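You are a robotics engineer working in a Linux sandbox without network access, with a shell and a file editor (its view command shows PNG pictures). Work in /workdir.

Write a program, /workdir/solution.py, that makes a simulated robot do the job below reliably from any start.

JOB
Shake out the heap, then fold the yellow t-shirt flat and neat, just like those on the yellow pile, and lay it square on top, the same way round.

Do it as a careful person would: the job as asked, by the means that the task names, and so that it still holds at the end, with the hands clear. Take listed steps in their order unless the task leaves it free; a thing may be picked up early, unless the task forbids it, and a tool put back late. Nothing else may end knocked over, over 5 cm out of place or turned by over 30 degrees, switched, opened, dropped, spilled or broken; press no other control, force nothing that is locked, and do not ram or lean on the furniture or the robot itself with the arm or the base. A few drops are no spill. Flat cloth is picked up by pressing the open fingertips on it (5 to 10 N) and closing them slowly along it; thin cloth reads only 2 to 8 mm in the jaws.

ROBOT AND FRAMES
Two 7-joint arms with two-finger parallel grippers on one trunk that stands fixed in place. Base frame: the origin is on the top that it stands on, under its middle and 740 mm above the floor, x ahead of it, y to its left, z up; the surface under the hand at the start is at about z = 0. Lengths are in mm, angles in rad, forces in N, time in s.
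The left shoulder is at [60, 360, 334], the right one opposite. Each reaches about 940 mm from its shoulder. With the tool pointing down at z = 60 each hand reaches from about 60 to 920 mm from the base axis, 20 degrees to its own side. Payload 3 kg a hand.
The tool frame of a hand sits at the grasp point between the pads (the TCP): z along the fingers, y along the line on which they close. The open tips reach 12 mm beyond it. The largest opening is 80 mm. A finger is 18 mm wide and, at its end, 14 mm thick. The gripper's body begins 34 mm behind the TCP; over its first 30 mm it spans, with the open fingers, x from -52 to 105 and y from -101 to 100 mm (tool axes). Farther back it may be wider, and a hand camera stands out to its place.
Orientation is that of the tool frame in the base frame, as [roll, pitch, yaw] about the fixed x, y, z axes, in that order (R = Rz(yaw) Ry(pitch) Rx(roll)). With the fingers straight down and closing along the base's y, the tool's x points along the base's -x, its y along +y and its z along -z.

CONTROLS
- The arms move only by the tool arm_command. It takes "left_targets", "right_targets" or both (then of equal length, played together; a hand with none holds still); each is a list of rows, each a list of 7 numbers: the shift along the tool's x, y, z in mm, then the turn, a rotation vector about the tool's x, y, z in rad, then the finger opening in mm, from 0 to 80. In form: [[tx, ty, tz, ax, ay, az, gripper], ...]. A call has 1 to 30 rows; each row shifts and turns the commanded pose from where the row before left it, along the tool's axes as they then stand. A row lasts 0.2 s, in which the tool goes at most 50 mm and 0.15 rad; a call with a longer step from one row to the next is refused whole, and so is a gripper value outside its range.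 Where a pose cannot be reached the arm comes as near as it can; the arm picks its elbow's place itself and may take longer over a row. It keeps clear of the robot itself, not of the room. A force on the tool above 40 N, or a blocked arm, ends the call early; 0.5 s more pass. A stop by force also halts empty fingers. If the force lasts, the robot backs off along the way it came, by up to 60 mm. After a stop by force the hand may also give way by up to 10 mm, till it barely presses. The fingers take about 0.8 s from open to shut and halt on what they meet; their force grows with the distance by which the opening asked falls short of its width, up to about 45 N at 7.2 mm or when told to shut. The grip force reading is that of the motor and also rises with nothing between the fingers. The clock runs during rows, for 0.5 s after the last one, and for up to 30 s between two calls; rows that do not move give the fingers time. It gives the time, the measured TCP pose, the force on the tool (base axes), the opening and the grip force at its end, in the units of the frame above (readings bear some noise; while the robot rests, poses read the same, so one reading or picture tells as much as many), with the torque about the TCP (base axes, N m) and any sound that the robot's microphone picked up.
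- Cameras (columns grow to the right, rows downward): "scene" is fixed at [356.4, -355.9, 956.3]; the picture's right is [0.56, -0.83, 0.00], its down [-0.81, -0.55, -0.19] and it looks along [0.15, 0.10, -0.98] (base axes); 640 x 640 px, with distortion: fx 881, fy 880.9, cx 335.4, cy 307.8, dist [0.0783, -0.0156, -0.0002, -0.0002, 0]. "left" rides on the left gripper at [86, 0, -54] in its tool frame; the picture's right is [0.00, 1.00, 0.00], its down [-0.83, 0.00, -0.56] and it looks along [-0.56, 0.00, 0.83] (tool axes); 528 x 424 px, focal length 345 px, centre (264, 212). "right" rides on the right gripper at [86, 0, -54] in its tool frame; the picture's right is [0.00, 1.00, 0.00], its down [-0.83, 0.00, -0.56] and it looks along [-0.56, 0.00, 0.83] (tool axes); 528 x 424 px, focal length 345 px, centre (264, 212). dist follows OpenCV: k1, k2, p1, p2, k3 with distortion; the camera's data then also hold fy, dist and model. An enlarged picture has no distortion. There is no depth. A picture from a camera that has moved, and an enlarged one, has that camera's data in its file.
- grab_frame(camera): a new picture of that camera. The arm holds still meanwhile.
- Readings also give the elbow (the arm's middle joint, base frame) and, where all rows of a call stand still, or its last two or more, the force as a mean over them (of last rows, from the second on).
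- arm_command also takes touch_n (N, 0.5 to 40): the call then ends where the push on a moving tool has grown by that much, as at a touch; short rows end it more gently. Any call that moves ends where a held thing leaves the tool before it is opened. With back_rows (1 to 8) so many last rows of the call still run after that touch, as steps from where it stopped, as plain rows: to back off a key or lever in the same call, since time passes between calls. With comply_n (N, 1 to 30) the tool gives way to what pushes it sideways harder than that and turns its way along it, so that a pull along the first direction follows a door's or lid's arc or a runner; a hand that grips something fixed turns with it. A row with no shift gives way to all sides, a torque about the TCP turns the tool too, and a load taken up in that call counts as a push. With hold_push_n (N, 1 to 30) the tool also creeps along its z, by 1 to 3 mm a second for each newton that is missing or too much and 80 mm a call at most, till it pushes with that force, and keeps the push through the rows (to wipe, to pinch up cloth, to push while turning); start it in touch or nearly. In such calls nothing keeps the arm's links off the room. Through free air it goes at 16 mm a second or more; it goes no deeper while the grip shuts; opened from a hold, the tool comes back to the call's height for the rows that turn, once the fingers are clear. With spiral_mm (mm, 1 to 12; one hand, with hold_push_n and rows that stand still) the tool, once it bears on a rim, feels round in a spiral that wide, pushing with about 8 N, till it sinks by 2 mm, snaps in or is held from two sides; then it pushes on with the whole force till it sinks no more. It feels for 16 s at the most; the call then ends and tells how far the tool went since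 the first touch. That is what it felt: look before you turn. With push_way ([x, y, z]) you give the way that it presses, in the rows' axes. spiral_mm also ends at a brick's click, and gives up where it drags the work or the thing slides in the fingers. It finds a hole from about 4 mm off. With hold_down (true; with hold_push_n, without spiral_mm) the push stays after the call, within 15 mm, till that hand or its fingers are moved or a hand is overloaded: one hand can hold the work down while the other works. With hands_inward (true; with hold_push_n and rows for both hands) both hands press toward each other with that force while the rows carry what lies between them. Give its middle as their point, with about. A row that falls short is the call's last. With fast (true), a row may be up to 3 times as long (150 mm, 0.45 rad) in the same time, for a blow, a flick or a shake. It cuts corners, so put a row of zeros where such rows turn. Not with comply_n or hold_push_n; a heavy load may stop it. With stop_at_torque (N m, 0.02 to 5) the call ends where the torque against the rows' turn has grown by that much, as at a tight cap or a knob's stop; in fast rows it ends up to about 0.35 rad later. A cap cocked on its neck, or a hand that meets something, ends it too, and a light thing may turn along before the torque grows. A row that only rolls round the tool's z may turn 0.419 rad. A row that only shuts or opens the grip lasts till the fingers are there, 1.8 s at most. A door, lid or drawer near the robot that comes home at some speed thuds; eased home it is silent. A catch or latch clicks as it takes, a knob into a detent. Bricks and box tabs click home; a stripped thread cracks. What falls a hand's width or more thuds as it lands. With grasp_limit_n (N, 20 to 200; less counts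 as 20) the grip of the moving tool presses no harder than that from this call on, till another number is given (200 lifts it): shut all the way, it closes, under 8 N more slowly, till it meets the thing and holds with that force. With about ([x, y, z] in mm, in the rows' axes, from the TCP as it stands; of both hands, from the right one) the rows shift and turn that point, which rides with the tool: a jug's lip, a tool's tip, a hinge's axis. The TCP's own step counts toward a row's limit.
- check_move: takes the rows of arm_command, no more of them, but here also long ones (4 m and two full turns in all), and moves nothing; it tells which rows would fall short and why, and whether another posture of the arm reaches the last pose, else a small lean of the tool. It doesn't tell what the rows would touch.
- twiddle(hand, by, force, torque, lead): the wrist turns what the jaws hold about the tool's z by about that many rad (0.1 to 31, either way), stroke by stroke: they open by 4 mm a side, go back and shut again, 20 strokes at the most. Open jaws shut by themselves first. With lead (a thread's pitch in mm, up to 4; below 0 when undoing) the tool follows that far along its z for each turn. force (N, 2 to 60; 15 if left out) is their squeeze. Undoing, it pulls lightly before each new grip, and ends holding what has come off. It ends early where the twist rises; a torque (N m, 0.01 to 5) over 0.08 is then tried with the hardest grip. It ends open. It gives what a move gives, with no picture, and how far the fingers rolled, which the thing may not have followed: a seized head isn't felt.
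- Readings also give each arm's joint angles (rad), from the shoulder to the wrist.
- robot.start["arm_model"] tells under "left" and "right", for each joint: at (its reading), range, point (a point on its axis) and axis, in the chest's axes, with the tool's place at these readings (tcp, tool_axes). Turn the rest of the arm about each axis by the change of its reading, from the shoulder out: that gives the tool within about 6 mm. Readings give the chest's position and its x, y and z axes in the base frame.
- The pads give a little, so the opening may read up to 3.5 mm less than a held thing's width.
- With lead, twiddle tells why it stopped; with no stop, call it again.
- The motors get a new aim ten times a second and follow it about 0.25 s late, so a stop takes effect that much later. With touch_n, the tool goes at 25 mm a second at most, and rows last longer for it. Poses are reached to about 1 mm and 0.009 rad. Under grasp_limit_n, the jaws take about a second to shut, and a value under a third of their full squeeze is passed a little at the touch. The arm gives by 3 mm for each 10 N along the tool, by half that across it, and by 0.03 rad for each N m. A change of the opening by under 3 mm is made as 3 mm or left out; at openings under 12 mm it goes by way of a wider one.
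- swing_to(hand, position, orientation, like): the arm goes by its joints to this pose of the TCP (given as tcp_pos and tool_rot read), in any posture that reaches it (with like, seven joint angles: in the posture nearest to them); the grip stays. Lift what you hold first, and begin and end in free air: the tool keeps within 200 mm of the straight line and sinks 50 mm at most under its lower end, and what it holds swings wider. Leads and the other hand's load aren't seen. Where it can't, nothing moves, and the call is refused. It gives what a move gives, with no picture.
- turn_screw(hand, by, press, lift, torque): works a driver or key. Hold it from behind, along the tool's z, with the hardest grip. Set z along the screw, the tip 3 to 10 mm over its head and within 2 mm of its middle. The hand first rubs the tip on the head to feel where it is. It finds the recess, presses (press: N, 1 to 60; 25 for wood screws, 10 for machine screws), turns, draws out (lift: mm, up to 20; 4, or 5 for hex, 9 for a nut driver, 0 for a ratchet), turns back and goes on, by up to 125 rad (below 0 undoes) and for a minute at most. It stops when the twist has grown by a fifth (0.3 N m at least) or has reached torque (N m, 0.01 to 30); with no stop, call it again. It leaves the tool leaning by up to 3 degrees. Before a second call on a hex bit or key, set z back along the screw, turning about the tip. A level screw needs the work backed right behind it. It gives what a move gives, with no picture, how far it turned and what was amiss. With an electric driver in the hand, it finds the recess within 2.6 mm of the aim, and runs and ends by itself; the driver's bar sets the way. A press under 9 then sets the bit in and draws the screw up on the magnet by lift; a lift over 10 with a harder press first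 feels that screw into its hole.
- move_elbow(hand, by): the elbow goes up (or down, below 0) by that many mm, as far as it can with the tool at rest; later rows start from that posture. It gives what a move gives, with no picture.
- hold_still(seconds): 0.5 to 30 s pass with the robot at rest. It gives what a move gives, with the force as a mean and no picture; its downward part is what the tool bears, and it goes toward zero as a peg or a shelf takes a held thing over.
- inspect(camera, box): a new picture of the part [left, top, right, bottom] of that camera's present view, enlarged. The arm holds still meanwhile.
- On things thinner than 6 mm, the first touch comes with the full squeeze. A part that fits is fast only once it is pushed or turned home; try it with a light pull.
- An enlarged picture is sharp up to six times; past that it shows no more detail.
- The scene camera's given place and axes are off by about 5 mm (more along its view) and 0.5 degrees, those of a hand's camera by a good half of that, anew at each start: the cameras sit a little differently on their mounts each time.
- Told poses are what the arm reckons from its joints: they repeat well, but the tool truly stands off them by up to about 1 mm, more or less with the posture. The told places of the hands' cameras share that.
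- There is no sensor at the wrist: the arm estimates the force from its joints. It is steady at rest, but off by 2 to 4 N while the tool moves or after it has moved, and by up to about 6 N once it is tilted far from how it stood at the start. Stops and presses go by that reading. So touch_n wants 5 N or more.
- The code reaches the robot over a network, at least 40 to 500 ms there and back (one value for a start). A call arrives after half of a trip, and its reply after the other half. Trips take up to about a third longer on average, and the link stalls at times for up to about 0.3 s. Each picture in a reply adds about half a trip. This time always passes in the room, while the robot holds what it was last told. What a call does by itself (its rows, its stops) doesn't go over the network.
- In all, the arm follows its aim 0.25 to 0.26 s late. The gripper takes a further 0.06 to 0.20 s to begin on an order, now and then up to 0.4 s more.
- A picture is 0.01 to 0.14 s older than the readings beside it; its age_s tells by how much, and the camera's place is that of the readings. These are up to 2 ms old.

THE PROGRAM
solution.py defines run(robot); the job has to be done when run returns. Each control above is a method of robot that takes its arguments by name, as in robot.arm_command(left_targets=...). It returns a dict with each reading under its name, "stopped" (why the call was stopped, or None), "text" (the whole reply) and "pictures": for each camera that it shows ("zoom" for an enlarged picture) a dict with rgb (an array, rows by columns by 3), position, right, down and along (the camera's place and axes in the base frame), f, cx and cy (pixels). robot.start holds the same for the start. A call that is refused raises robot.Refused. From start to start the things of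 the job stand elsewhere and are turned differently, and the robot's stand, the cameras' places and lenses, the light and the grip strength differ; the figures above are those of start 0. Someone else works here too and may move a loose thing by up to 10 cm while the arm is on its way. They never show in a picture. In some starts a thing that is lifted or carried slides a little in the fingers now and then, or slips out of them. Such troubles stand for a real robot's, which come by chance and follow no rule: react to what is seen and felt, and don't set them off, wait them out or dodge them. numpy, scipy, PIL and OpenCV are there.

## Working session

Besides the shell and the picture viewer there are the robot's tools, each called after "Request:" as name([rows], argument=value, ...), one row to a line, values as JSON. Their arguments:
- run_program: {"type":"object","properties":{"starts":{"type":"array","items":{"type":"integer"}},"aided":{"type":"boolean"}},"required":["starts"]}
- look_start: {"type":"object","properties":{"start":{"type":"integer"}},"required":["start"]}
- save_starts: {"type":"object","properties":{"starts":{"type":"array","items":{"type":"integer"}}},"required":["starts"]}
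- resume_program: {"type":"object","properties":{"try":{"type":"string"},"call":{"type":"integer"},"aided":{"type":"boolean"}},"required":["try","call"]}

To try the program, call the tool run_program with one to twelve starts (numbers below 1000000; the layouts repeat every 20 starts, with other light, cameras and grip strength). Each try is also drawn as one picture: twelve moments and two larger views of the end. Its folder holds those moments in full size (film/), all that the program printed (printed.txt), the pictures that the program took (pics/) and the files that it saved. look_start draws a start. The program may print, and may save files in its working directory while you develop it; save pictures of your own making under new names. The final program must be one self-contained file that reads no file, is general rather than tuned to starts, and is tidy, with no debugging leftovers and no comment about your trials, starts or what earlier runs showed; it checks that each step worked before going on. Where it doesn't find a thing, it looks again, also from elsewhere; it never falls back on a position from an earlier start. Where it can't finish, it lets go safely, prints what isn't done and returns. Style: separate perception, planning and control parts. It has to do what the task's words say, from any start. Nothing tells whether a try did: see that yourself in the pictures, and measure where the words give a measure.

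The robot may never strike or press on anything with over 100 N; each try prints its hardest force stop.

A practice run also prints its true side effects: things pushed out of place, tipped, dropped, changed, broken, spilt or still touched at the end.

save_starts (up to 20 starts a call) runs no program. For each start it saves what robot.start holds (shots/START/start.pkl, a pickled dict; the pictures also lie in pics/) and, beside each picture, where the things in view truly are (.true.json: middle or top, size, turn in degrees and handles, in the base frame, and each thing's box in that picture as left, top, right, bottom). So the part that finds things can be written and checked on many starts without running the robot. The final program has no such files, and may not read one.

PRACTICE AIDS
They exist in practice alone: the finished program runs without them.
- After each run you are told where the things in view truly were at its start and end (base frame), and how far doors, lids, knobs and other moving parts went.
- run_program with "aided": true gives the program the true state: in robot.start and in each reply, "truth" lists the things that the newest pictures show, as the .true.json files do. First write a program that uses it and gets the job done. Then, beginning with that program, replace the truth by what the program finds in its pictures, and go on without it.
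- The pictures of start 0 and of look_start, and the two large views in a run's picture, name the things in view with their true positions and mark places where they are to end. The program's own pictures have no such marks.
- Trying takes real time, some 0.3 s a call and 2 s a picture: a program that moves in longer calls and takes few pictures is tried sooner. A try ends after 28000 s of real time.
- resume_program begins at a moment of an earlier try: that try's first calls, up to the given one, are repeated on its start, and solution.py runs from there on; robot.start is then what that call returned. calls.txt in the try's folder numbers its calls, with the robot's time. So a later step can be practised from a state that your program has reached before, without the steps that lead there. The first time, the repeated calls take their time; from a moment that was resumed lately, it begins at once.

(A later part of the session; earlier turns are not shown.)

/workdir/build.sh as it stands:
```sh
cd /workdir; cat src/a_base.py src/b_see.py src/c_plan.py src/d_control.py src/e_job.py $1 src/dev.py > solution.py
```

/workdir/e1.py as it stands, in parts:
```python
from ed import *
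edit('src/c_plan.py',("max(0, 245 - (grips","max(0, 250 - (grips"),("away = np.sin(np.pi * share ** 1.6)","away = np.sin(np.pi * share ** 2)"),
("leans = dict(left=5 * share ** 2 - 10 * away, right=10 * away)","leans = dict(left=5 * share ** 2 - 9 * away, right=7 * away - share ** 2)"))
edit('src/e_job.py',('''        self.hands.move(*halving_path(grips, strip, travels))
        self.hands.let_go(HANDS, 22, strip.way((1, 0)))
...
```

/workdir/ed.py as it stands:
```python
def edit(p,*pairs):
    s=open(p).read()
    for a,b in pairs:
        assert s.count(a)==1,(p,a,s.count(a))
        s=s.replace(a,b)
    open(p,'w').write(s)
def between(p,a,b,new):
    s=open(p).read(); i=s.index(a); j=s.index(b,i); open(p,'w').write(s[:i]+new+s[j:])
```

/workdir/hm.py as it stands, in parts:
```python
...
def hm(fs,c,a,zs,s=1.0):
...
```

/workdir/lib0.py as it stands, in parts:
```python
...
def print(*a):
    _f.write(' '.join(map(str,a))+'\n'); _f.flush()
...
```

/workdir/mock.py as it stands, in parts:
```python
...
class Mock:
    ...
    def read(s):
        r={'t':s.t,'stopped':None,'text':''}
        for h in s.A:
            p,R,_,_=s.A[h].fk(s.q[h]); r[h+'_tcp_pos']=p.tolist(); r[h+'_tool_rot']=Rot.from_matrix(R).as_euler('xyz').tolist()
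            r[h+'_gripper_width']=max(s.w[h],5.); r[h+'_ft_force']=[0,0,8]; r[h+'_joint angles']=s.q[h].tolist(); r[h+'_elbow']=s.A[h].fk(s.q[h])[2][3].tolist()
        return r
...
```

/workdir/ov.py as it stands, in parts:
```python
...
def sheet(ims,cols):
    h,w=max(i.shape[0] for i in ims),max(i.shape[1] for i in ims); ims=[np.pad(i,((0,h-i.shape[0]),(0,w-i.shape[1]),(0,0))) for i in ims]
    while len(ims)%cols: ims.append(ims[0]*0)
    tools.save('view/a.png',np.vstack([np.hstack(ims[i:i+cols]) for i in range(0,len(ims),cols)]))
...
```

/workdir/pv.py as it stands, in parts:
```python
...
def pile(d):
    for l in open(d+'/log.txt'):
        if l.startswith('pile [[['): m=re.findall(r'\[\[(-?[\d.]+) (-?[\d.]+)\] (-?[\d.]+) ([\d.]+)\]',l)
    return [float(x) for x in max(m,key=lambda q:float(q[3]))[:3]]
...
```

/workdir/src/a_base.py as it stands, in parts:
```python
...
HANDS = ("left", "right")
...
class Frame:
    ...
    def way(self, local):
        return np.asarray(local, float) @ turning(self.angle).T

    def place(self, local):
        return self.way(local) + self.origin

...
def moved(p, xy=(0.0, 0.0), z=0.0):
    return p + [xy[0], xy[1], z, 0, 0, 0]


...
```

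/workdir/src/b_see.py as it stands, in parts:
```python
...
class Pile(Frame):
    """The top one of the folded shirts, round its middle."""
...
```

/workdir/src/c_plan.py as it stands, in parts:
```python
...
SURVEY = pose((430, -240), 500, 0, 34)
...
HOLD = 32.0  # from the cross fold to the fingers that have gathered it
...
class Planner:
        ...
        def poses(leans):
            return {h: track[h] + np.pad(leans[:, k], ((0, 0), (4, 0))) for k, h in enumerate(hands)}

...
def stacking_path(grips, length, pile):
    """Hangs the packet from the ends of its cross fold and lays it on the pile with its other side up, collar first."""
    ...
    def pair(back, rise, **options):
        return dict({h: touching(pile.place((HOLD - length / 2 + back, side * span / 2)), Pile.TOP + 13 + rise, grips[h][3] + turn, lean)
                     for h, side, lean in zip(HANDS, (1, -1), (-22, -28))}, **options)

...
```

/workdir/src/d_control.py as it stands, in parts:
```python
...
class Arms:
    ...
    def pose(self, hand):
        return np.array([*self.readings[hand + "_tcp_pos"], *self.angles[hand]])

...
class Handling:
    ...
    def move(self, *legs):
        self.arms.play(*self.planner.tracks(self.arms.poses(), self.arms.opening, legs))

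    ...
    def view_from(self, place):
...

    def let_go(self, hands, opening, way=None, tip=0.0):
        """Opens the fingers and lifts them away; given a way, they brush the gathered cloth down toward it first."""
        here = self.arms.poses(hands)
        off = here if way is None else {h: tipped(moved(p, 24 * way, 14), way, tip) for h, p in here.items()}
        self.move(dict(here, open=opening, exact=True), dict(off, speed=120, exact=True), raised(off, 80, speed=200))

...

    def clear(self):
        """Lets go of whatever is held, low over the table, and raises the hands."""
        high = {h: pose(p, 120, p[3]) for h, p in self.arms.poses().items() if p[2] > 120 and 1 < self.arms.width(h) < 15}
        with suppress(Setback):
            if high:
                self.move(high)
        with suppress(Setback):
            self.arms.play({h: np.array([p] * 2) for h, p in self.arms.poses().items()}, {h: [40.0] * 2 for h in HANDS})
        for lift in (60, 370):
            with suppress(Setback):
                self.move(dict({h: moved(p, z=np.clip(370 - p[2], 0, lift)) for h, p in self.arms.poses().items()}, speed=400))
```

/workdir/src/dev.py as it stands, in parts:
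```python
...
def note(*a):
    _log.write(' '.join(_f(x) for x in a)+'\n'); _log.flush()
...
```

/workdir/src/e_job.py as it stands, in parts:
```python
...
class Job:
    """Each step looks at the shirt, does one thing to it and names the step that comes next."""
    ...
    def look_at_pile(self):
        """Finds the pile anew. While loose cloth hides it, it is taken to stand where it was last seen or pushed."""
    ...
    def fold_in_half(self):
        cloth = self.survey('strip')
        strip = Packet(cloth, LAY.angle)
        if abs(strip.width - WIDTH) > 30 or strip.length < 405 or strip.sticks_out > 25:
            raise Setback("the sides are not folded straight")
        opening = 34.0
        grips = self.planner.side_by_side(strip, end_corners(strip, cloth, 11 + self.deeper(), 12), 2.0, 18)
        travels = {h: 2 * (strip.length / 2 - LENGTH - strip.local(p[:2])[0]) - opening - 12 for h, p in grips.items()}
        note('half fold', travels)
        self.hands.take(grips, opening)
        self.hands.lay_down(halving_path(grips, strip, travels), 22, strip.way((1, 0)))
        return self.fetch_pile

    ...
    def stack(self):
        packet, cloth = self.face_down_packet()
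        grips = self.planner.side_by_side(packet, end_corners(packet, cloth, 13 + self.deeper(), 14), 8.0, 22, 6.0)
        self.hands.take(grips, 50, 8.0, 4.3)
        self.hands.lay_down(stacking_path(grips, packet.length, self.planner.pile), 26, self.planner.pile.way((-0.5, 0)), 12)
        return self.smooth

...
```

```bash
cd /workdir && cat src/b_see.py; cat x/res.py; tail -80 runs/035_start55/log.txt | cut -c1-260
```

```text
# ---------------------------------------------------------------- perception

MAP_X, MAP_Y = (-120, 760), (-820, 160)
MAP_ORIGIN = np.array([MAP_X[0], MAP_Y[0]], float)


def plan_view(picture, z):
    """The picture laid out on the plane at height z: one pixel a millimetre, column = x, row = y."""
    x, y = np.meshgrid(np.arange(*MAP_X), np.arange(*MAP_Y))
    rays = np.dstack([x, y, np.full(x.shape, z)]) - picture["position"]
    scale = picture["f"] / np.maximum(rays @ picture["along"], 1e-6)
    u, v = picture["cx"] + scale * (rays @ picture["right"]), picture["cy"] + scale * (rays @ picture["down"])
    return cv2.remap(np.ascontiguousarray(picture["rgb"]), u.astype("f4"), v.astype("f4"), cv2.INTER_LINEAR)


def disc(radius):
    return cv2.getStructuringElement(cv2.MORPH_ELLIPSE, (2 * radius + 1, 2 * radius + 1))


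def points_of(mask):
    return np.argwhere(mask)[:, ::-1] + MAP_ORIGIN


def channels(view):
    return cv2.split(cv2.GaussianBlur(view, (0, 0), 0.8).astype("f4") + 1)


def yellow(view):
    r, g, b = channels(view)
    return ((np.minimum(r, g) - b) / np.maximum(r, g) > 0.3) & (r > 0.9 * g) & (g > 18)


def red(view):
    r, g, b = channels(view)
    return (r > 1.7 * g) & (r > 1.7 * b) & (r > 35)


class Patch:
    """A connected piece of yellow cloth in a plan view."""

    def __init__(self, contour, view):
        self.view = view
        self.mask = cv2.drawContours(np.zeros(view.shape[:2], "u1"), [contour], 0, 1, -1)
        self.inside = points_of(self.mask)
        self.area = len(self.inside)
        self.outline = contour[:, 0] + MAP_ORIGIN
        self.rim = self.outline[::3]
        self.normals = unit(np.roll(self.outline, 7, 0) - np.roll(self.outline, -7, 0))[::3, ::-1] * [1, -1]

    def near(self, point):
        return self.inside[norm(self.inside - point) < 40]

    def inward(self, point):
        """The direction from an outline point into the cloth."""
        return unit(self.near(point).mean(0) - point)

    def farthest_from(self, point):
        return self.outline[norm(self.outline - point).argmax()]

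    def extreme(self, way):
        return self.outline[(self.outline @ way).argmax()]

    def corners(self):
        return cv2.approxPolyDP(cv2.convexHull(self.outline.astype("f4")), 6, True)[:, 0]

    def prints(self, least=900):
        """A frame for each red flower that shows. Its green leaves lie on the side away from the collar."""
        blooms = cv2.morphologyEx((red(self.view) * self.mask).astype("u1"), cv2.MORPH_CLOSE, disc(4))
        _, _, stats, centres = cv2.connectedComponentsWithStats(blooms)
        r, g, _ = channels(self.view)
        greenness, frames = (g / r)[self.mask > 0], []
        for centre in centres[1:][stats[1:, cv2.CC_STAT_AREA] > least] + MAP_ORIGIN:
            round_it = norm(self.inside - centre) < 58
            weights = round_it * np.maximum(0, greenness - np.median(greenness[round_it]) - 0.08)
            frames.append(Frame(centre, heading(weights @ (centre - self.inside))))
        return frames


def cloth_patches(picture, z, without=None):
    """The pieces of yellow cloth in a picture, the largest first."""
    view = plan_view(picture, z)
    mask = (yellow(view) | red(view)).astype("u1")
    if without is not None:
        mask[without > 0] = 0
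    mask = cv2.morphologyEx(cv2.morphologyEx(mask, cv2.MORPH_CLOSE, disc(2)), cv2.MORPH_OPEN, disc(3))
    contours, _ = cv2.findContours(mask, cv2.RETR_EXTERNAL, cv2.CHAIN_APPROX_NONE)
    return [Patch(c, view) for c in sorted(contours, key=cv2.contourArea, reverse=True) if cv2.contourArea(c) > 8000]


def polyline(corners, step):
    """Evenly spaced points along a line of corners, and the normals to its right."""
    points, normals = [], []
    for a, b in zip(corners[:-1], corners[1:]):
        count = max(1, round(norm(b - a) / step))
        points += [a + (b - a) * (k + 0.5) / count for k in range(count)]
        normals += [unit(b - a)[::-1] * [1, -1]] * count
    return np.array(points), np.array(normals)


class Pattern:
    """An outline that is the same on both sides, given by its left half from the lower end to the collar."""

    def __init__(self, *half):
        half = np.array(half, float)
        self.corners = np.vstack([half * [1, -1], half[-2::-1]])
        self.points, self.normals = polyline(self.corners, 6)
        self.along, self.across = self.points.T
        self.middle = (half[0] + half[-1]) / 2


FLAT = Pattern((0, 0), (0, 150), (255, 152), (242, 192), (331, 247), (427, 50), (416, 25), (414, 0))
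FOLDED = Pattern((-108, 0), (-105, 86), (92, 89), (108, 50), (99, 25), (97, 0))
FAR_PART = FLAT.across < 60
BODY_PART = FAR_PART & ((FLAT.along < 200) | (FLAT.across > -75))
FAR_SLEEVE, FAR_HEM = FLAT.corners[4], FLAT.corners[1]
NECKLINE = np.array([(-14, -10), (-30, -7), (-45, 3), (-58, 17), (-66, 33)], float)  # from the collar's tip, on the front


class Fit(Frame):
    """A pattern, or the part of it that shows, laid over a patch of cloth."""

    def __init__(self, patch, pattern, part, middle, angle):
        self.patch, self.pattern = patch, pattern
        for tolerance in (16, 12, 10, 8, 7, 7):
            super().__init__(middle - turning(angle) @ pattern.middle, angle)
            points, normals = self.place(pattern.points), self.way(pattern.normals)
            targets, gaps = self.gaps()
            weights = np.exp(-0.5 * (gaps / tolerance) ** 2) * part
            rates = np.column_stack([normals, ((points - middle) * normals[:, ::-1] * [1, -1]).sum(1) / 200])
            step = np.linalg.solve((rates.T * weights) @ rates + np.eye(3), (rates.T * weights) @ ((targets - points) * normals).sum(1))
            middle, angle = middle + step[:2], angle + np.degrees(step[2] / 200)
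        self.matches = np.exp(-0.5 * (gaps / 9) ** 2)
        self.quality = self.matches[part].mean()

    def gaps(self):
        """For each pattern point, the nearest outline point that faces the same way, and how far off it is."""
        turned_away = self.way(self.pattern.normals) @ self.patch.normals.T < 0.8
        distances = norm(self.place(self.pattern.points)[:, None] - self.patch.rim) + 1000 * turned_away
        return self.patch.rim[distances.argmin(1)], distances.min(1)


def best_fit(patch, pattern, part, guess, slack, twist=20):
    """The best fit within this distance and angle of a guessed frame."""
    fits, middle = [], guess.place(pattern.middle)
    for angle in guess.angle + np.arange(-twist, twist + 1, 4):
        frame = Frame(middle, angle)
        points = frame.place(pattern.points[part] - pattern.middle)
        i, j = np.nonzero(frame.way(pattern.normals[part]) @ patch.normals.T > 0.95)
        votes, xs, ys = np.histogram2d(*(patch.rim[j] - points[i]).T, bins=slack // 2, range=[(-slack, slack)] * 2)
        x, y = np.unravel_index(cv2.GaussianBlur(votes, (0, 0), 1.5).argmax(), votes.shape)
        fits.append(Fit(patch, pattern, part, middle + (xs[x] + 2, ys[y] + 2), angle))
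    return max(fits, key=lambda fit: fit.quality)


def diagonal_shirt(patch, hem, sleeve, side):
    """The shirt, if it lies stretched from this hem corner (on its left for side 1, else -1) to the opposite sleeve."""
    angle = heading(sleeve - hem) + 50 * side
    part = (side * FLAT.across > -60) & (FLAT.along > 20)
    shirt = best_fit(patch, FLAT, part, Frame(hem - turning(angle) @ (10, 145 * side), angle), 50)
    note('diag', side, shirt.origin, shirt.angle, shirt.quality, shirt.matches[part & (FLAT.along > 385)].mean())
    return shirt if shirt.quality > 0.6 and shirt.matches[part & (FLAT.along > 385)].mean() > 0.58 else None


def outermost(frame, patch, way, low, high):
    """The outline point, in this frame, that lies farthest one way, of those from low to high on the other axis."""
    rim = frame.local(patch.outline)
    sideways = rim @ np.abs(way)[::-1]
    rim = rim[(low < sideways) & (sideways < high)]
    if not len(rim):
        raise Setback("the shirt's edge is not where it should be")
    return rim[(rim @ way).argmax()]


def collar_tip(shirt):
    return outermost(shirt, shirt.patch, (1, 0), -85, -5)


def shows_front(shirt):
    """Whether the flower shows, or the dark line of the deeper neckline that only the front has."""
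    light = cv2.GaussianBlur(shirt.patch.view[..., :2].astype("f4").sum(2), (0, 0), 0.7)
    starts = collar_tip(shirt) + np.array(list(product(range(-8, 13), range(-12, 9))))[:, None]
    darkness = []
    for twist in (-10, 0, 10):
        points, normals = polyline(NECKLINE @ turning(twist).T, 2)
        inner, line, outer = (map_coordinates(light, (shirt.place(starts + points + aside * normals) - MAP_ORIGIN).T[::-1], order=1)
                              for aside in (-3.5, 0, 3.5))
        darkness.append(np.clip(np.minimum(inner, outer) / (line + 1) - 1, -0.05, 0.12).mean(0).max())
    note('neckline', round(1000 * max(darkness)), 'red', int((red(shirt.patch.view) * shirt.patch.mask).sum()))
    return max(darkness) > 0.057 or bool(shirt.patch.prints(least=100))


class Lay:
    """The shirt as it lies with its left side folded in."""

    def __init__(self, patch, guess):
        self.shirt = shirt = best_fit(patch, FLAT, FAR_PART, guess, 70)
        note('fit', guess.local(shirt.origin), shirt.angle, shirt.quality)
        if shirt.quality < 0.45:
            raise Setback("the shirt does not lie flat")
        self.flatness = shirt.matches[BODY_PART].mean()
        self.sleeve, self.hem = patch.extreme(shirt.way((0.35, -1))), patch.extreme(shirt.way((-1, -1)))
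        self.sleeve_off, self.hem_off = shirt.place(FAR_SLEEVE) - self.sleeve, shirt.place(FAR_HEM) - self.hem
        along, across = np.array([outermost(shirt, patch, (0, 1), a - 12, a + 12) for a in range(30, 381, 50)]).T
        self.fold = np.poly1d(np.polyfit(along, across, 1))
        self.crooked = np.abs(across - self.fold(along)).max()
        note('edge', across, 'body', self.flatness, 'sleeve', norm(self.sleeve_off), 'hem', norm(self.hem_off), 'crooked', self.crooked)


class Packet(Frame):
    """A folded shirt as a rectangle round the frame's origin; its collar points about this way."""

    def __init__(self, patch, about):
        core = cv2.morphologyEx(patch.mask, cv2.MORPH_OPEN, disc(25))
        centre, _, angle = cv2.minAreaRect(points_of(core if core.any() else patch.mask).astype("f4"))
        super().__init__(centre, about + wrap(angle - about, 90))
        along, across = self.local(patch.outline).T
        if np.ptp(along) < 120 or np.ptp(across) < 120:
            raise Setback("the shirt is no packet")
        right, left = (np.median(across[(side * across > 0) & (abs(along) < 0.35 * np.ptp(along))]) for side in (-1, 1))
        fold, top = np.median(along[(along < 0) & (abs(across) < 0.3 * np.ptp(across))]), along.max()
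        self.origin = self.place(((fold + top) / 2, (left + right) / 2))
        self.length, self.width = top - fold, left - right
        self.sticks_out = max(fold - along.min(), across.max() - left, right - across.min())
        self.fullness = patch.area / (self.length * self.width)
        note('packet', self.origin, self.angle, 'size', self.length, self.width, 'out', self.sticks_out, 'full', self.fullness)


def end_corners(packet, patch, along, across):
    """For each hand, a point this far inside its corner of the end that is not the collar's."""
    return {h: patch.extreme(packet.way((-1, side))) + packet.way((along, -side * across)) for h, side in zip(HANDS, (-1, 1))}


class Pile(Frame):
    """The top one of the folded shirts, round its middle."""
    TOP = 42.0
    SIZE = np.array([229.0, 189.0])

    def corners(self):
        return self.place([(-110, -90), (115, -90), (115, 92), (-110, 92)])

    def box(self):
        low, high = self.corners().min(0), self.corners().max(0)
        return low[0], high[0], low[1], high[1], self.TOP

    def hides(self, picture, z):
        """What the pile covers of that picture's plan view at height z."""
        eye = picture["position"]
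        shadow = [eye[:2] + (self.corners() - eye[:2]) * (eye[2] - z) / (eye[2] - h) for h in (0, self.TOP)]
        mask = np.zeros((MAP_Y[1] - MAP_Y[0], MAP_X[1] - MAP_X[0]), "u1")
        return cv2.dilate(cv2.fillConvexPoly(mask, cv2.convexHull((np.vstack(shadow) - MAP_ORIGIN).astype("i4")), 1), disc(10))


def find_pile(picture):
    fits = [best_fit(patch, FOLDED, FOLDED.along < np.inf, flower, 16)
            for patch in cloth_patches(picture, Pile.TOP - 2) for flower in patch.prints()]
    best = max(fits, key=lambda fit: fit.quality, default=None)
    note('pile', [(f.origin, f.angle, f.quality) for f in fits])
    return Pile(best.origin, best.angle) if best and best.quality > 0.6 else None


class Stack:
    """The packet as it lies on the pile. It hides the pile, which is then followed by the packet's flower."""
    TOP = Pile.TOP + 14

    def __init__(self, picture, pile):
        flower, patch = self.flower_on(picture, pile)
        self.pile_from_flower = Frame(flower.local(pile.origin), wrap(pile.angle - flower.angle))
        rim = pile.local(patch.outline)
        overhang = (np.abs(rim) - Pile.SIZE / 2).max()
        self.is_square = np.abs(pile.local(flower.origin) - (15, 0)).max() < 26 and abs(self.pile_from_flower.angle) < 28 and overhang < 23
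        note('stacked', pile.local(flower.origin), -self.pile_from_flower.angle, overhang, rim.min(0), rim.max(0))

    def flower_on(self, picture, pile):
        flowers = [(flower, patch) for patch in cloth_patches(picture, self.TOP) for flower in patch.prints()]
        if not flowers:
            raise Setback("the packet's front does not show")
        return min(flowers, key=lambda found: norm(found[0].origin - pile.origin))

    def find_pile(self, picture, expected):
        flower, _ = self.flower_on(picture, expected)
        note('under', flower.place(self.pile_from_flower.origin), flower.angle + self.pile_from_flower.angle)
        return Pile(flower.place(self.pile_from_flower.origin), flower.angle + self.pile_from_flower.angle)

def run(robot):
    job = Job(robot)
    job.look_at_pile()
    def once():
        job.begin = lambda: None
        return job.fetch_pile
    job.begin = once
    back = job.return_pile
    def return_pile():
        for dy in (-70, 70): job.hands.view_from(moved(over(job.planner.pile), (0, dy), -60))
        return back()
    job.return_pile = return_pile
    job.run()
packet [252 -123] 127 size 225 193 out 2.60 full 0.93
neat [0.44 0.59 0.17 0.53]
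grips {left:[372 -150 23 -143 -22 -6.00] right:[240 -230 23 37 22 6.00]}
  plan 20 strain [0.00 0.00 0.00 0.86 0.00 0.00 1.01] at 19 lean [7.65 6.84]
 #18 t=295.9/66  l[374 -149 27] w49.7 F[2, -2, -1] q3=0.6 e[304 219 499] r[241 -228 29] w50.0 F[-1, 0, 3] q3=0.2 e[172 -299 635] 
 #19 t=297.5/78 PUSH l[372 -150 19.20] w50.0 F[0, 0, 5] q3=0.6 e[305 215 494] r[239 -229 23] w50.0 F[-3, -1, 1] q3=0.2 e[180 -296 631] 
 #20 t=299.2/90 PUSH l[372 -150 18.80] w50.0 F[0, 1, 8] q3=0.6 e[305 214 494] r[237 -230 18.20] w50.0 F[-1, -1, 6] q3=0.2 e[186 -294 628] 
 #21 t=300.8/102 PUSH l[372 -150 18.80] w50.0 F[2, 1, 8] q3=0.6 e[305 214 494] r[237 -230 18.10] w50.0 F[-2, -1, 9] q3=0.2 e[186 -293 628] 
 #22 t=307.1/160 PUSH l[372 -151 20] w6.8 F[1, -1, 8] q3=0.6 e[305 215 494] r[236 -230 18.70] w7.9 F[-2, 0, 9] q3=0.2 e[185 -294 628] 
  plan 40 strain [0.00 0.20 0.00 0.98 0.00 0.00 1.00] at 0 lean [0.00 0.00]
 #23 t=313.8/233  l[428 -340 206] w6.5 F[0, -3, 0] q3=0.4 e[241 150 507] r[441 -504 207] w6.8 F[-1, -1, 0] q3=-1.3 e[83 -453 646] 
 #24 t=316.5/293  l[272 -351 71] w6.5 F[0, 0, 0] q3=0.3 e[194 102 483] r[282 -515 70] w6.8 F[0, 0, 0] q3=-1.8 e[72 -485 635] 
  plan 4 strain [0.00 0.00 0.00 0.01 0.00 0.00 0.35] at 1 lean [8.95 0.95]
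 #25 t=323.1/347  l[262 -351 80] w26.3 F[0, 1, -2] q3=0.4 e[205 110 486] r[270 -516 84] w25.9 F[-1, 0, -2] q3=-1.6 e[95 -445 648]  left hand out of reach, approached as far as the arm can: row 2 (row 2: the arm would meet the robot's body; short by 4.0 mm and 
SOFT the left hand fell short
 #26 t=324.4/354  l[262 -351 80] w40.3 F[-2, 0, -1] q3=0.4 e[206 110 485] r[270 -516 84] w40.0 F[-1, -2, -2] q3=-1.6 e[95 -445 648] 
  plan 1 strain [0.00 0.00 0.00 0.00 0.00 0.00 0.22] at 0 lean [5.27 0.05]
 #27 t=326.7/366  l[262 -352 86] w40.3 F[0, 0, -2] q3=0.4 e[204 111 489] r[270 -516 144] w40.0 F[-1, -2, 0] q3=-1.1 e[-9.90 -448 641]  left hand out of reach, approached as far as the arm can: row 1 (row 1: the arm would meet the robot's body; short by 54.0 mm
  plan 4 strain [0.00 0.00 0.00 0.00 0.00 0.00 0.65] at 1 lean [9.40 6.33]
 #28 t=328.5/367  l[262 -352 86] w40.3 F[-2, -2, -2] q3=0.4 e[204 111 489] r[270 -516 200] w40.0 F[-2, -3, -1] q3=-0.9 e[-62 -435 627]  left hand out of reach, approached as far as the arm can: row 1 (row 1: the arm would meet the robot's body; short by 71.0 m
STEP smooth
  plan 17 strain [0.00 0.00 0.00 0.09 0.00 0.00 0.70] at 0 lean [9.96 8.28]
 #29 t=334.0/373  l[480 229 421] w79.9 F[-1, -1, 0] q3=0.1 e[19.00 361 658] r[445 -427 380] w79.9 F[-3, -2, -1] q3=0.2 e[104 -360 658] 
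 #30 TRUE right [[427 -359 43] [394 -434 48] [379 -390 66] [360 -423 64]] [457 -438 43] 0.28 86 box [[265 -519 68] [444 -526 36] [445 -332 51] [253 -348 54]]
   TRUEPILE [[[356 -423 31] 3.00 0] [[362 -421 10.00] 2.00 0]]
stacked [4.38 -15.82] 6.72 13.16 [-119 -108] [117 93]
  plan 52 strain [0.50 0.00 0.01 0.00] at 19 lean [1.80]
 #31 t=342.2/420  r[354 -397 67] w79.9 F[-3, -1, 1] q3=0.0 e[162 -388 643] 
 #32 t=347.3/455  r[387 -364 110] w79.9 F[0, -1, -1] q3=0.2 e[109 -352 657] 
  plan 10 strain [0.17 0.00 0.00 0.00] at 0 lean [3.08]
 #33 t=350.1/457  r[447 -427 380] w79.9 F[-2, -1, 2] q3=-0.0 e[106 -367 657] 
 #34 TRUE right [[428 -357 43] [398 -433 46] [380 -390 60] [361 -420 53]] [461 -439 43] 0.30 75 box [[253 -515 65] [447 -525 32] [446 -332 49] [252 -342 60]]
   TRUEPILE [[[356 -423 31] 3.00 0] [[362 -421 10.00] 2.00 0]]
stacked [6.26 -15.80] 6.86 13.02 [-121 -108] [120 94]
STEP return_pile
  plan 4 strain [0.00 0.00 0.00 0.00] at 0 lean [0.00]
 #35 t=352.2/461  r[446 -498 320] w79.9 F[-3, 0, 0] q3=-0.1 e[128 -380 653] 
 #36 TRUE right [[428 -357 43] [398 -433 46] [380 -390 60] [361 -420 53]] [461 -439 43] 0.30 75 box [[253 -515 65] [447 -525 32] [446 -332 49] [252 -342 60]]
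   TRUEPILE [[[356 -423 31] 3.00 0] [[362 -421 10.00] 2.00 0]]
  plan 4 strain [0.00 0.00 0.00 0.00] at 0 lean [0.00]
 #37 t=353.9/464  r[446 -357 320] w79.9 F[-3, 0, 1] q3=0.0 e[114 -358 656] 
 #38 TRUE right [[428 -357 43] [398 -433 46] [380 -390 60] [361 -420 53]] [461 -439 43] 0.30 75 box [[253 -515 65] [447 -525 32] [446 -332 49] [252 -342 60]]
   TRUEPILE [[[356 -423 31] 3.00 0] [[362 -421 10.00] 2.00 0]]
  plan 4 strain [0.00 0.00 0.00 0.00] at 0 lean [0.00]
 #39 t=355.6/467  r[447 -427 380] w79.9 F[-2, 1, -2] q3=-0.0 e[105 -367 657] 
 #40 TRUE right [[428 -357 43] [398 -433 46] [380 -390 60] [361 -420 53]] [461 -439 43] 0.30 75 box [[253 -515 65] [447 -525 32] [446 -332 49] [252 -342 60]]
   TRUEPILE [[[356 -423 31] 3.00 0] [[362 -421 10.00] 2.00 0]]
under [357 -427] 3.74
push 180 goal [293 -427] -2.00 plan [293 -427] -2.00
  plan 24 strain [0.00 0.00 0.60 0.00] at 11 lean [0.00]
 #41 t=362.6/508  r[426 -431 279] w50.0 F[-1, -1, 1] q3=-0.0 e[37 -359 660] 
  plan 5 strain [0.00 0.00 0.00 0.00] at 0 lean [0.00]
 #42 t=365.0/510  r[382 -427 380] w79.9 F[-1, -1, 0] q3=-0.0 e[42 -358 660] 
 #43 TRUE right [[372 -364 43] [337 -437 46] [322 -392 60] [301 -421 53]] [399 -447 43] 0.29 75 box [[186 -507 65] [379 -532 32] [393 -340 49] [198 -335 60]]
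   TRUEPILE [[[295 -423 31] -1.00 0] [[299 -425 10.00] -2.00 0]]
under [296 -428] -0.88
push 268 goal [293 -611] -3.88 plan [293 -611] -3.88
  plan 37 strain [0.22 0.00 0.28 0.00] at 27 lean [2.25]
 #44 t=373.1/576  r[328 -491 19.80] w79.9 F[-1, 2, 0] q3=2.6 e[249 -334 599] 
 #45 t=376.4/592  r[431 -517 279] w79.9 F[-1, 0, 1] q3=1.0 e[85 -175 602] 
  plan 9 strain [0.00 0.00 0.00 0.00] at 0 lean [0.00]
 #46 t=379.6/595  r[383 -610 380] w79.9 F[-3, 1, 0] q3=0.6 e[111 -354 657] 
 #47 TRUE right [[372 -561 43] [329 -630 46] [319 -583 60] [295 -609 52]] [390 -647 43] 0.30 75 box [[171 -683 65] [361 -728 31] [395 -539 49] [202 -512 60]]
   TRUEPILE [[[289 -611 31] -8.00 0] [[292 -619 10.00] -9.00 0]]
under [290 -616] -6.99
push 180 goal [159 -602] -3.77 plan [159 -602] -3.77
  plan 24 strain [0.00 0.00 0.97 0.00] at 8 lean [0.00]
 #48 t=386.5/630  r[291 -612 279] w50.0 F[-1, 0, -1] q3=0.4 e[60 -264 646] 
  plan 5 strain [0.00 0.00 0.00 0.00] at 0 lean [0.00]
 #49 t=388.9/632  r[248 -600 380] w79.9 F[-1, 0, 1] q3=0.5 e[58 -242 638] 
 #50 TRUE right [[243 -539 43] [205 -612 46] [191 -566 60] [169 -594 53]] [267 -624 43] 0.29 75 box [[51 -677 65] [245 -707 31] [264 -517 49] [69 -504 59]]
   TRUEPILE [[[163 -596 31] -3.00 0] [[165 -600 10.00] -4.00 0]]
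under [165 -600] -2.20
home [5.91 2.16] 1.57
STEP check_stack
  plan 1 strain [0.00 0.00 0.00 0.00] at 0 lean [0.00]
 #51 t=390.5/635  r[254 -600 380] w79.9 F[-2, -1, 1] q3=0.5 e[60 -245 640] 
 #52 TRUE right [[243 -539 43] [205 -612 46] [191 -566 60] [169 -594 53]] [267 -624 43] 0.29 75 box [[51 -677 65] [245 -707 31] [264 -517 49] [69 -504 59]]
   TRUEPILE [[[163 -596 31] -3.00 0] [[165 -600 10.00] -4.00 0]]
stacked [6.21 -16.18] 7.24 11.53 [-121 -106] [120 93]
```

```bash
cd /workdir && ls runs/035_start55/ runs/035_start55/pics | head -60; cat hm.py; cat steps.py; cat t_mock.py
```

```text
runs/035_start55/:
calls.txt
film
film.png
log.txt
pics
printed.txt
solution.py

runs/035_start55/pics:
111_right.json
111_right.png
113_right.json
113_right.png
115_right.json
115_right.png
120_right.json
120_right.png
125_right.json
125_right.png
128_right.json
128_right.png
144_right.json
144_right.png
148_right.json
148_right.png
151_right.json
151_right.png
153_right.json
153_right.png
155_right.json
155_right.png
158_right.json
158_right.png
163_right.json
163_right.png
166_right.json
166_right.png
168_right.json
168_right.png
"""height map by plane sweep: hm(files, centre, angle, zs)"""
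import sys,numpy as np,cv2,tools
from ov import sheet
from pv import pile
def hm(fs,c,a,zs,s=1.0):
    a=np.radians(a); R=np.array([[np.cos(a),-np.sin(a)],[np.sin(a),np.cos(a)]])
    ac,al=np.meshgrid(np.arange(130,-130,-s),np.arange(150,-140,-s)); xy=np.dstack([al,ac])@R.T+c
    P=[tools.load(f) for f in fs]; G=[np.log(p['rgb'][...,:2].astype('f4').sum(2)+10) for p in P]; sc=[]
    B=lambda x,k:cv2.GaussianBlur(x,(0,0),k)
    for z in zs:
        W=[]
        for p,g in zip(P,G):
            u,v,_=tools.project(p,np.dstack([xy,np.full(ac.shape,z)])); w=cv2.remap(g,u.astype('f4'),v.astype('f4'),cv2.INTER_CUBIC); w=B(w,0.8)-B(w,3.5); W.append(w/np.sqrt(B(w*w,4)+1e-5))
        sc.append(sum(B(W[i]*W[j],5) for i in range(len(W)) for j in range(i)))
    sc=np.array(sc); H=cv2.medianBlur(zs[sc.argmax(0)].astype('f4'),5)
    u,v,_=tools.project(P[0],np.dstack([xy,H])); im=cv2.remap(P[0]['rgb'],u.astype('f4'),v.astype('f4'),cv2.INTER_CUBIC)
    im=np.clip(im*(225./np.percentile(im[...,0],97)),0,255).astype('u1')
    col=cv2.applyColorMap(np.clip((H-zs[0])*255/(zs[-1]-zs[0]),0,255).astype('u1'),cv2.COLORMAP_TURBO)[...,::-1].copy()
    col=cv2.resize(col,None,fx=1.5,fy=1.5)
    for i in range(25,H.shape[0]-20,30):
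        for j in range(25,H.shape[1]-20,30): cv2.putText(col,'%d'%H[i,j],(int(j*1.5)-8,int(i*1.5)+4),0,0.4,(0,0,0),1)
    return [cv2.resize(im,None,fx=1.5,fy=1.5),col]
if __name__=='__main__':
    ims=[]
    for a in sys.argv[1:]:
        d,ks=a.split(':'); d='runs/'+d; x,y,h=pile(d); ims+=hm([f'{d}/pics/{k}_right.png' for k in ks.split(',')],(x,y),h,np.arange(30,95,1.))
    sheet(ims,4)
import re,sys,glob
run=sys.argv[1]; ks=sys.argv[2:] or sorted((d.split('start')[-1] for d in glob.glob(f'runs/{run}_start*')),key=int)
N=dict(stretch_out='S',open_out='O',fold_sides='F',shake_out='H',fold_in_half='HALF',turn_face_up='FLIP',stack='STACK',inspect='INSP',begin='B')
for k in ks:
    t=0; out=[]
    for l in open(f'runs/{run}_start{k}/log.txt'):
        m=re.match(r' #\d+ t=([\d.]+)',l); w=l.split()
        if m: t=float(m[1])
        if l.startswith('STEP'): out.append('%s%d'%(N.get(w[1],w[1]),t))
        if l.startswith('SETBACK'): out.append('!<'+l[8:62].strip()+'>')
        if l.startswith('SOFT'): out.append('soft<'+l[5:50].strip()+'>')
        if l.startswith('flaws'): out.append('('+w[1][0]+w[-1][:3]+')')
        if l.startswith('packet'): out.append('[%sx%s o%.0f f%s]'%(w[5],w[6],float(w[8]),w[10]))
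        if l.startswith('neat') or l.startswith('stacked') or l.startswith('EXC'): out.append(l.strip())
    print(k+':',' '.join(out)+'\n')
import numpy as np,cv2,mock,os,sys,time,json
os.system('sh build.sh'); PP=json.load(open('x/piles.json')); os.chdir('/tmp')
G={}; exec(open('/workdir/solution.py').read(),G)
def patch(poly,fl=None):
    m=np.zeros((980,880),'u1'); cv2.fillPoly(m,[(np.array(poly)-G['MAP_ORIGIN']).astype('i4')],1)
    c=cv2.findContours(m,cv2.RETR_EXTERNAL,cv2.CHAIN_APPROX_NONE)[0][0]; P=G['Patch'](c,np.zeros((980,880,3),'u1')); P.prints=lambda least=0:[fl] if fl else []; return P
F=G['Frame']; L=G['LAY']; C=np.array([(0,-150),(255,-152),(242,-192),(331,-247),(406,-93),(427,-50),(414,0),(427,50),(406,93),(0,93)])
C[-1]=(0,85); side=L.place(np.minimum(C,[999,95])); strip=L.place([(0,-85),(406,-96),(427,-50),(414,0),(427,50),(406,96),(0,85)]); pack=L.place(np.clip(C,[205,-93],[999,93]))
D=F((0,0),66); D.origin=np.array([367,-448])-D.place((0,-150))
diag=D.place([(0,-150),(255,-152),(242,-192),(331,-247),(427,-50),(414,0),(427,50),(331,247)])
G['Pile'].hides=lambda *a:None; G['Stack']=type('S',(),dict(__init__=lambda *a:None,is_square=True,find_pile=lambda s,p,k:k))
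pp=G['pushing_path']; V='v' in sys.argv; W='w' in sys.argv
for s in [a for a in sys.argv[1:] if a.isdigit()]:
  x,y,h=PP[s]; st=[G['Pile']((x,y),h)]; print('=====',s,PP[s])
  def path(edge,frames):
      st[0]=frames[-1]; return pp(edge,frames)
  G['pushing_path']=path; G['find_pile']=lambda *a:st[0]
  seq=[patch(x) for x in ([(214,-361),(305,-461),(426,-356),(342,-251)],[(572,-446),(380,-100),(270,-20),(200,-100)],diag,side)]+[patch(strip),patch(pack),patch(pack)]
  seq.insert(3,patch(side,L))
  if not W: seq=seq[-2:]
  it=iter(seq); G['cloth_patches']=lambda *a,**k:[x for x in [next(it)] if x]
  G['note']=lambda *a:print(' '.join(G['_f'](x) for x in a)) if V or a[0] in('SETBACK','SOFT','push','home','grips') or (a[0]=='  plan' and max(a[3])>0.85) else None
  t=time.time(); M=mock.Mock(verbose=V); J=G['Job'](M)
  if not W: J.planner.pile=st[0]; J.begin=J.fetch_pile
  J.run(); print('time',M.t,time.time()-t)
```

```bash
cd /workdir && python3 - <<'E'
from hm import *
d='runs/035_start55'
ims=hm([f'{d}/pics/{k}_right.png' for k in (155,151,153)],(356,-423),3,np.arange(30,95,1.))
sheet(ims,2)
E
```

```text
(no output)
```

View /workdir/view/a.png

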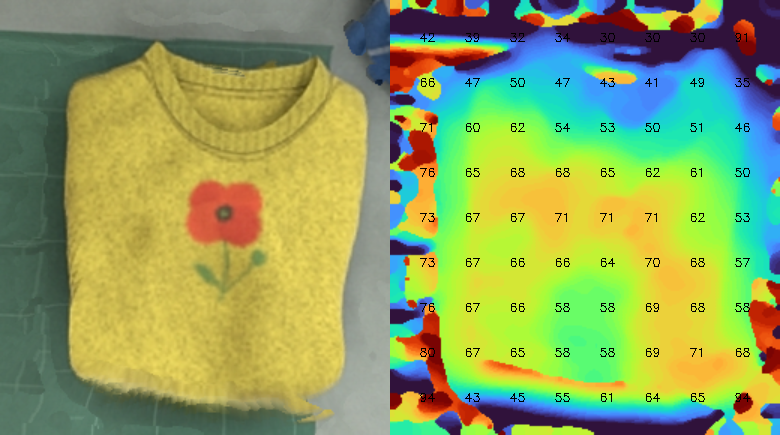

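View /workdir/runs/035_start55/film.png

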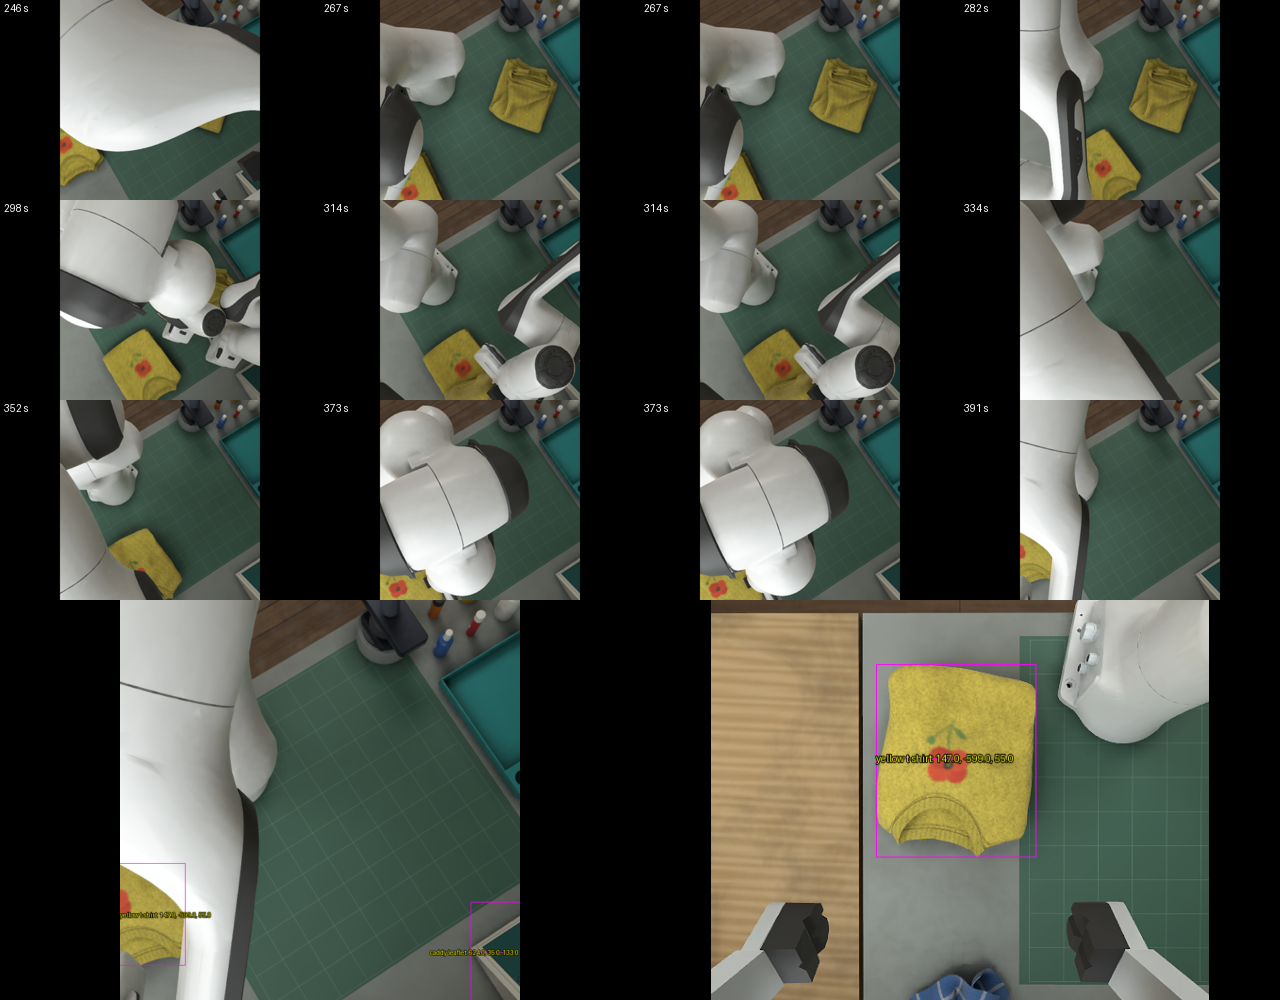

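```bash
cd /workdir && python3 steps.py 029 | cut -c1-900; cat ed.py
```

```text
52: B0 H5 S28 !<no room for the arms> B35 H40 S63 !<no room for the arms> B70 H75 S99 !<no room for the arms> B106 H111 S141 S172 O198 S227 O256 F292 (F1.3) F326 (T1.9) F365 (F0.7) F400 (T0.6) HALF430 [433x176 o10 f0.99] !<no room for the arms> B443 H448 S469 O497

53: B0 H5 S28 S53 O80 S106 S132 S160 S188 S216 O245 F284 (F4.0) F323 (T0.3) HALF347 [432x171 o8 f0.99] soft<the left hand fell short> FLIP378 [233x177 o2 f0.95] STACK416 [249x190 o5 f0.94] neat [0.75 0.15 0.27 0.37 0.49] INSP462 !<the packet's front does not show> B472 H479 lift_off_pile487 S512

54: B0 H5 S25 S49 S76 O99 S127 O157 S179 S208 !<no room for the arms> B214 H218 S243 O274 S300 S324 O344 S370 S399 O428 F467 !<the shirt does not lie flat> B477 H482 S504 O530

55: B0 H5 S33 O67 S93 O118 F153 (F2.0) F191 (T0.7) HALF210 [433x184 o9 f0.97] FLIP241 [225x194 o2 f0.93] STACK274 [232x199 o6 f0.94] neat [0.07 0.30 0.33 0.73 0.45] INSP315 !<the packet's front does not show> B326 H332 lift_off_pile338 S363 S387 O415 F459 (F2.3) F495 (T0.5) HALF522 [428x175 o10 f0.99] FLIP557 [215x181 o1 f0.94] STACK595 [219x195 o7 f0.95] neat [0.68 0.10 0.41 0.21 0.39] INSP637 stacked [-2.26 -4.93] -5.02 7.81

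56: B0 H6 S33 !<no room for the arms> B40 H46 S69 !<no room for the arms> B77 H82 S107 S137 S163 O189 S219 O243 S275 S299 S322 !<no room for the arms> B329 H334 S362 O391 S420 O447 S471 S496 S519

57: B0 H9 S34 O63 S90 O119 F158 (F4.3) F196 (T0.8) HALF220 [430x175 o10 f0.99] FLIP247 [220x183 o6 f0.95] STACK287 [228x191 o8 f0.94] neat [0.25 0.11 0.48 0.16 0.42] INSP321 stacked [-14.24 -5.88] -7.77 2.05 !<stopped in row 26 (right hand): the force on the tool> B352 H358 S381 S407 S440 O464 S492 O529

58: B0 H5 S27 S54 O87 F126 (T4.3) F164 (F0.7) F202 (T0.8) HALF220 [427x198 o13 f0.97] FLIP249 [226x212 o7 f0.93] STACK284 [234x210 o9 f0.95] neat [0.04 0.82 0.53 1.31 0.39] !<the packet is not neat> B295 H300 S322 S344 O367 S395 O419 S442 O472 F519 (F5.2) F562 (T2.7) F602 (F0.9) F642 (T0.8) HALF663 [427x175 o17 f0.99] FLIP693 [233x189 o8 f0.95] STACK740 [245x202 o8 f0.93] neat [0.57 0.41 0.46 0.70 0.52] INSP775 stacked [-4.37 1.43] -0.41 9.74

59: B0 H5 S30 S56 O79 S103 O132 F170 (F2.0) F202 (T1.1) F233 (F0.6) F262 (T0.6) HALF284 [434x181 o6 f0.98] FLIP314 [225x190 o3 f0.94] STACK350 [236x202 o5 f0.93] neat [0.13 0.45 0.29 0.26 0.52] INSP383 !<the packet's front does not show> B393 H399 lift_off_pile405 S424 S446 S466 !<no room for the arms> B472 H477 S498

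60: B0 H5 S29 S56 S78 S103 O126 S153 O183 F219 (T3.2) F254 (F1.5) F293 (T1.3) F333 (F1.1) F364 (T0.8) HALF391 [428x181 o12 f0.98] FLIP419 [223x195 o8 f0.92] STACK458 [219x208 o8 f0.93] neat [0.67 0.69 0.50 0.94 0.56] INSP497 stacked [1.87 -4.56] -2.95 11.28

61: B0 H5 S31 O64 S90 O120 F154 (F4.5) F193 (T0.6) HALF217 [439x186 o13 f0.98] FLIP243 [215x198 o10 f0.95] STACK281 [225x207 o10 f0.94] neat [0.39 0.68 0.61 0.08 0.46] INSP321 stacked [-0.72 -0.25] -5.59 17.83

62: B0 H5 S31 O62 S92 O120 F157 (F3.0) F197 (T0.7) HALF220 [428x185 o10 f0.99] !<no room for the arms> B233 H238 S262 O288 S314 O339 S362 O388 S414 O445 F485 (F3.4) F517 (T0.7) HALF540 [432x179 o8 f0.98] FLIP569 [215x183 o3 f0.95] STACK603 [230x189 o8 f0.94] neat [0.13 0.20 0.48 0.23 0.49] INSP644 stacked [-11.37 5.40] 7.86 8.13 !<stopped in row 22 (right hand): the force on the tool>

63: B0 H5 S33 !<no room for the arms> B41 H46 S73 S100 O128 S151 S177 S207 O228 F267 (T4.5) F302 (F1.7) F338 (T1.1) F377 (F1.0) F416 (T0.7) HALF440 [424x167 o15 f0.99] FLIP471 [217x186 o2 f0.94] STACK513 [221x188 o6 f0.95] neat [0.59 0.26 0.34 0.15 0.36] INSP556 !<the packet's front does not show>

def edit(p,*pairs):
    s=open(p).read()
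    for a,b in pairs:
        assert s.count(a)==1,(p,a,s.count(a))
        s=s.replace(a,b)
    open(p,'w').write(s)
def between(p,a,b,new):
    s=open(p).read(); i=s.index(a); j=s.index(b,i); open(p,'w').write(s[:i]+new+s[j:])
```

```bash
cd /workdir && python3 - <<'E'
from ed import *
edit('src/c_plan.py',
 ("pile.place((HOLD - length / 2 + back, side * span / 2))","pile.place((HOLD - length / 2 + back, side * span / 2 + 5))"))
between('src/d_control.py','    def let_go(','    def clear(','''    def let_go(self, hands, opening, brush=None, aside=(0.0, 0.0)):
        """Opens the fingers and lifts them away, going this far aside. They can first brush the gathered cloth down one way."""
        here = self.arms.poses(hands)
        off = here if brush is None else {h: moved(p, 24 * brush, 14) for h, p in here.items()}
        self.move(dict(here, open=opening, exact=True), dict(off, speed=120, exact=True),
                  dict({h: moved(p, aside, 80) for h, p in off.items()}, speed=200))

    def lay_down(self, legs, opening, **release):
        """Ends with the hands open and clear even where the move is cut short; the next look tells what came of it."""
        try:
            self.move(*legs)
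            self.let_go(HANDS, opening, **release)
        except Setback as e:
            note('SOFT', str(e)[:100])
            self.clear()

''')
edit('src/e_job.py',
 ("22, strip.way((1, 0)))","22, brush=strip.way((1, 0)))"),
 ("26, self.planner.pile.way((-0.5, 0)), 12)","26, brush=np.zeros(2), aside=(55, 0))"))
E
cat > x/chk.py <<'E'

def run(robot):
    job = Job(robot); H=job.hands
    job.look_at_pile(); H.view_from(SURVEY)
    job.planner.pile=None
    l,r=pose((400,-340),260,-266+0,-22),pose((410,-500),260,-86,-28)
    g=dict(left=pose((372,-150),200,-143,-22),right=pose((240,-230),200,37,22))
    for x,y in ((356,-425),(340,-435)):
        legs=stacking_path({h:moved(p,z=-180) for h,p in g.items()},225,Pile((x,y),4))
        print(legs[-1])
E
grep -n "tipped" src/*.py; python3 t_mock.py 3 w 2>&1 | tail -30
```

```text
src/a_base.py:90:def tipped(p, way, degrees):
src/c_plan.py:273:        return dict({h: tipped(pose(LAY.place(places[h]), z, grips[h][3] + turn), LAY.way((0, -1)), tip * (h == "left")) for h in HANDS}, **options)
src/c_plan.py:301:        poses = {h: tipped(pose(p, p[2], p[3], p[4] * max(0, 1 - 2 * share)), -way, 18 * max(0, 2 * share - 1)) for h, p in poses.items()}
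===== 3 [216.0, -596.0, 0.2]
   SWING right [-0.34 -0.16  0.52  1.76  0.19  2.1   0.2 ] -> [ 0.11 -0.14  0.11  1.76  0.15  2.09  0.25]
grips {right:[401 -354 14.30 -5.26 0.00 0.00]}
grips {left:[273 -44 14.30 -84 0.00 0.00] right:[559 -430 15.17 -52 -6.00 0.00]}
grips {left:[470 -74 17.15 -152 30 0.00] right:[367 -424 15.90 73 12.00 0.00]}
   SWING right [-0.5  -0.18  0.66  1.76  0.2   2.11  0.17] -> [ 0.11 -0.14  0.11  1.76  0.15  2.09  0.25]
grips {left:[305 -7.76 14.30 -58 0.00 0.00] right:[497 -318 14.30 -58 0.00 0.00]}
grips {left:[455 13.96 15.17 -25 -6.00 0.00] right:[556 -283 14.30 -55 0.00 0.00]}
   SWING right [-1.28  0.73  1.98  1.76 -0.22  2.12  0.88] -> [ 0.11 -0.14  0.11  1.76  0.15  2.09  0.25]
grips {left:[488 -301 16.78 -133 -22 0.00] right:[368 -385 16.48 35 18.00 0.00]}
  plan 15 strain [0.00 0.57 0.44 0.71 0.00 0.00 1.08] at 10 lean [0.00 0.00]
push 0 goal [320 -596] -9.00 plan [320 -596] -9.00
push 87 goal [353 -422] 4.00 plan [353 -422] 4.00
grips {left:[392 -153 23 -145 -22 -6.00] right:[268 -239 23 35 22 6.00]}
  plan 20 strain [0.00 0.00 0.00 0.49 0.00 0.00 0.92] at 19 lean [10.68 7.90]
  plan 40 strain [0.00 0.00 0.00 0.50 0.00 0.00 0.90] at 0 lean [0.00 0.00]
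   SWING left [ 0.76 -0.41 -0.4   2.24 -0.16  1.29 -0.08] -> [ 0.3  -0.38 -0.    2.24 -0.    1.28 -0.22]
push 180 goal [293 -422] -2.00 plan [293 -422] -2.00
push 268 goal [293 -597] -1.90 plan [293 -597] -1.90
push 180 goal [216 -596] 0.20 plan [216 -596] 0.20
  plan 24 strain [0.00 0.00 0.97 0.00] at 11 lean [0.06]
home [-0.00 0.00] 0.00
time 205.70000000000005 15.377460479736328
```

```bash
cd /workdir && sed -i 's/aside=(55, 0)/aside=(45, 0)/' src/e_job.py && rm x/chk.py && sh build.sh && python3 -c "import ast;ast.parse(open('solution.py').read())" && tail -3 solution.py
```

```text
    except Exception as e:
        note('EXC',_tb.format_exc()[-600:]); print('EXC',repr(e)[:150])
TIME_LIMIT = 520.0
```

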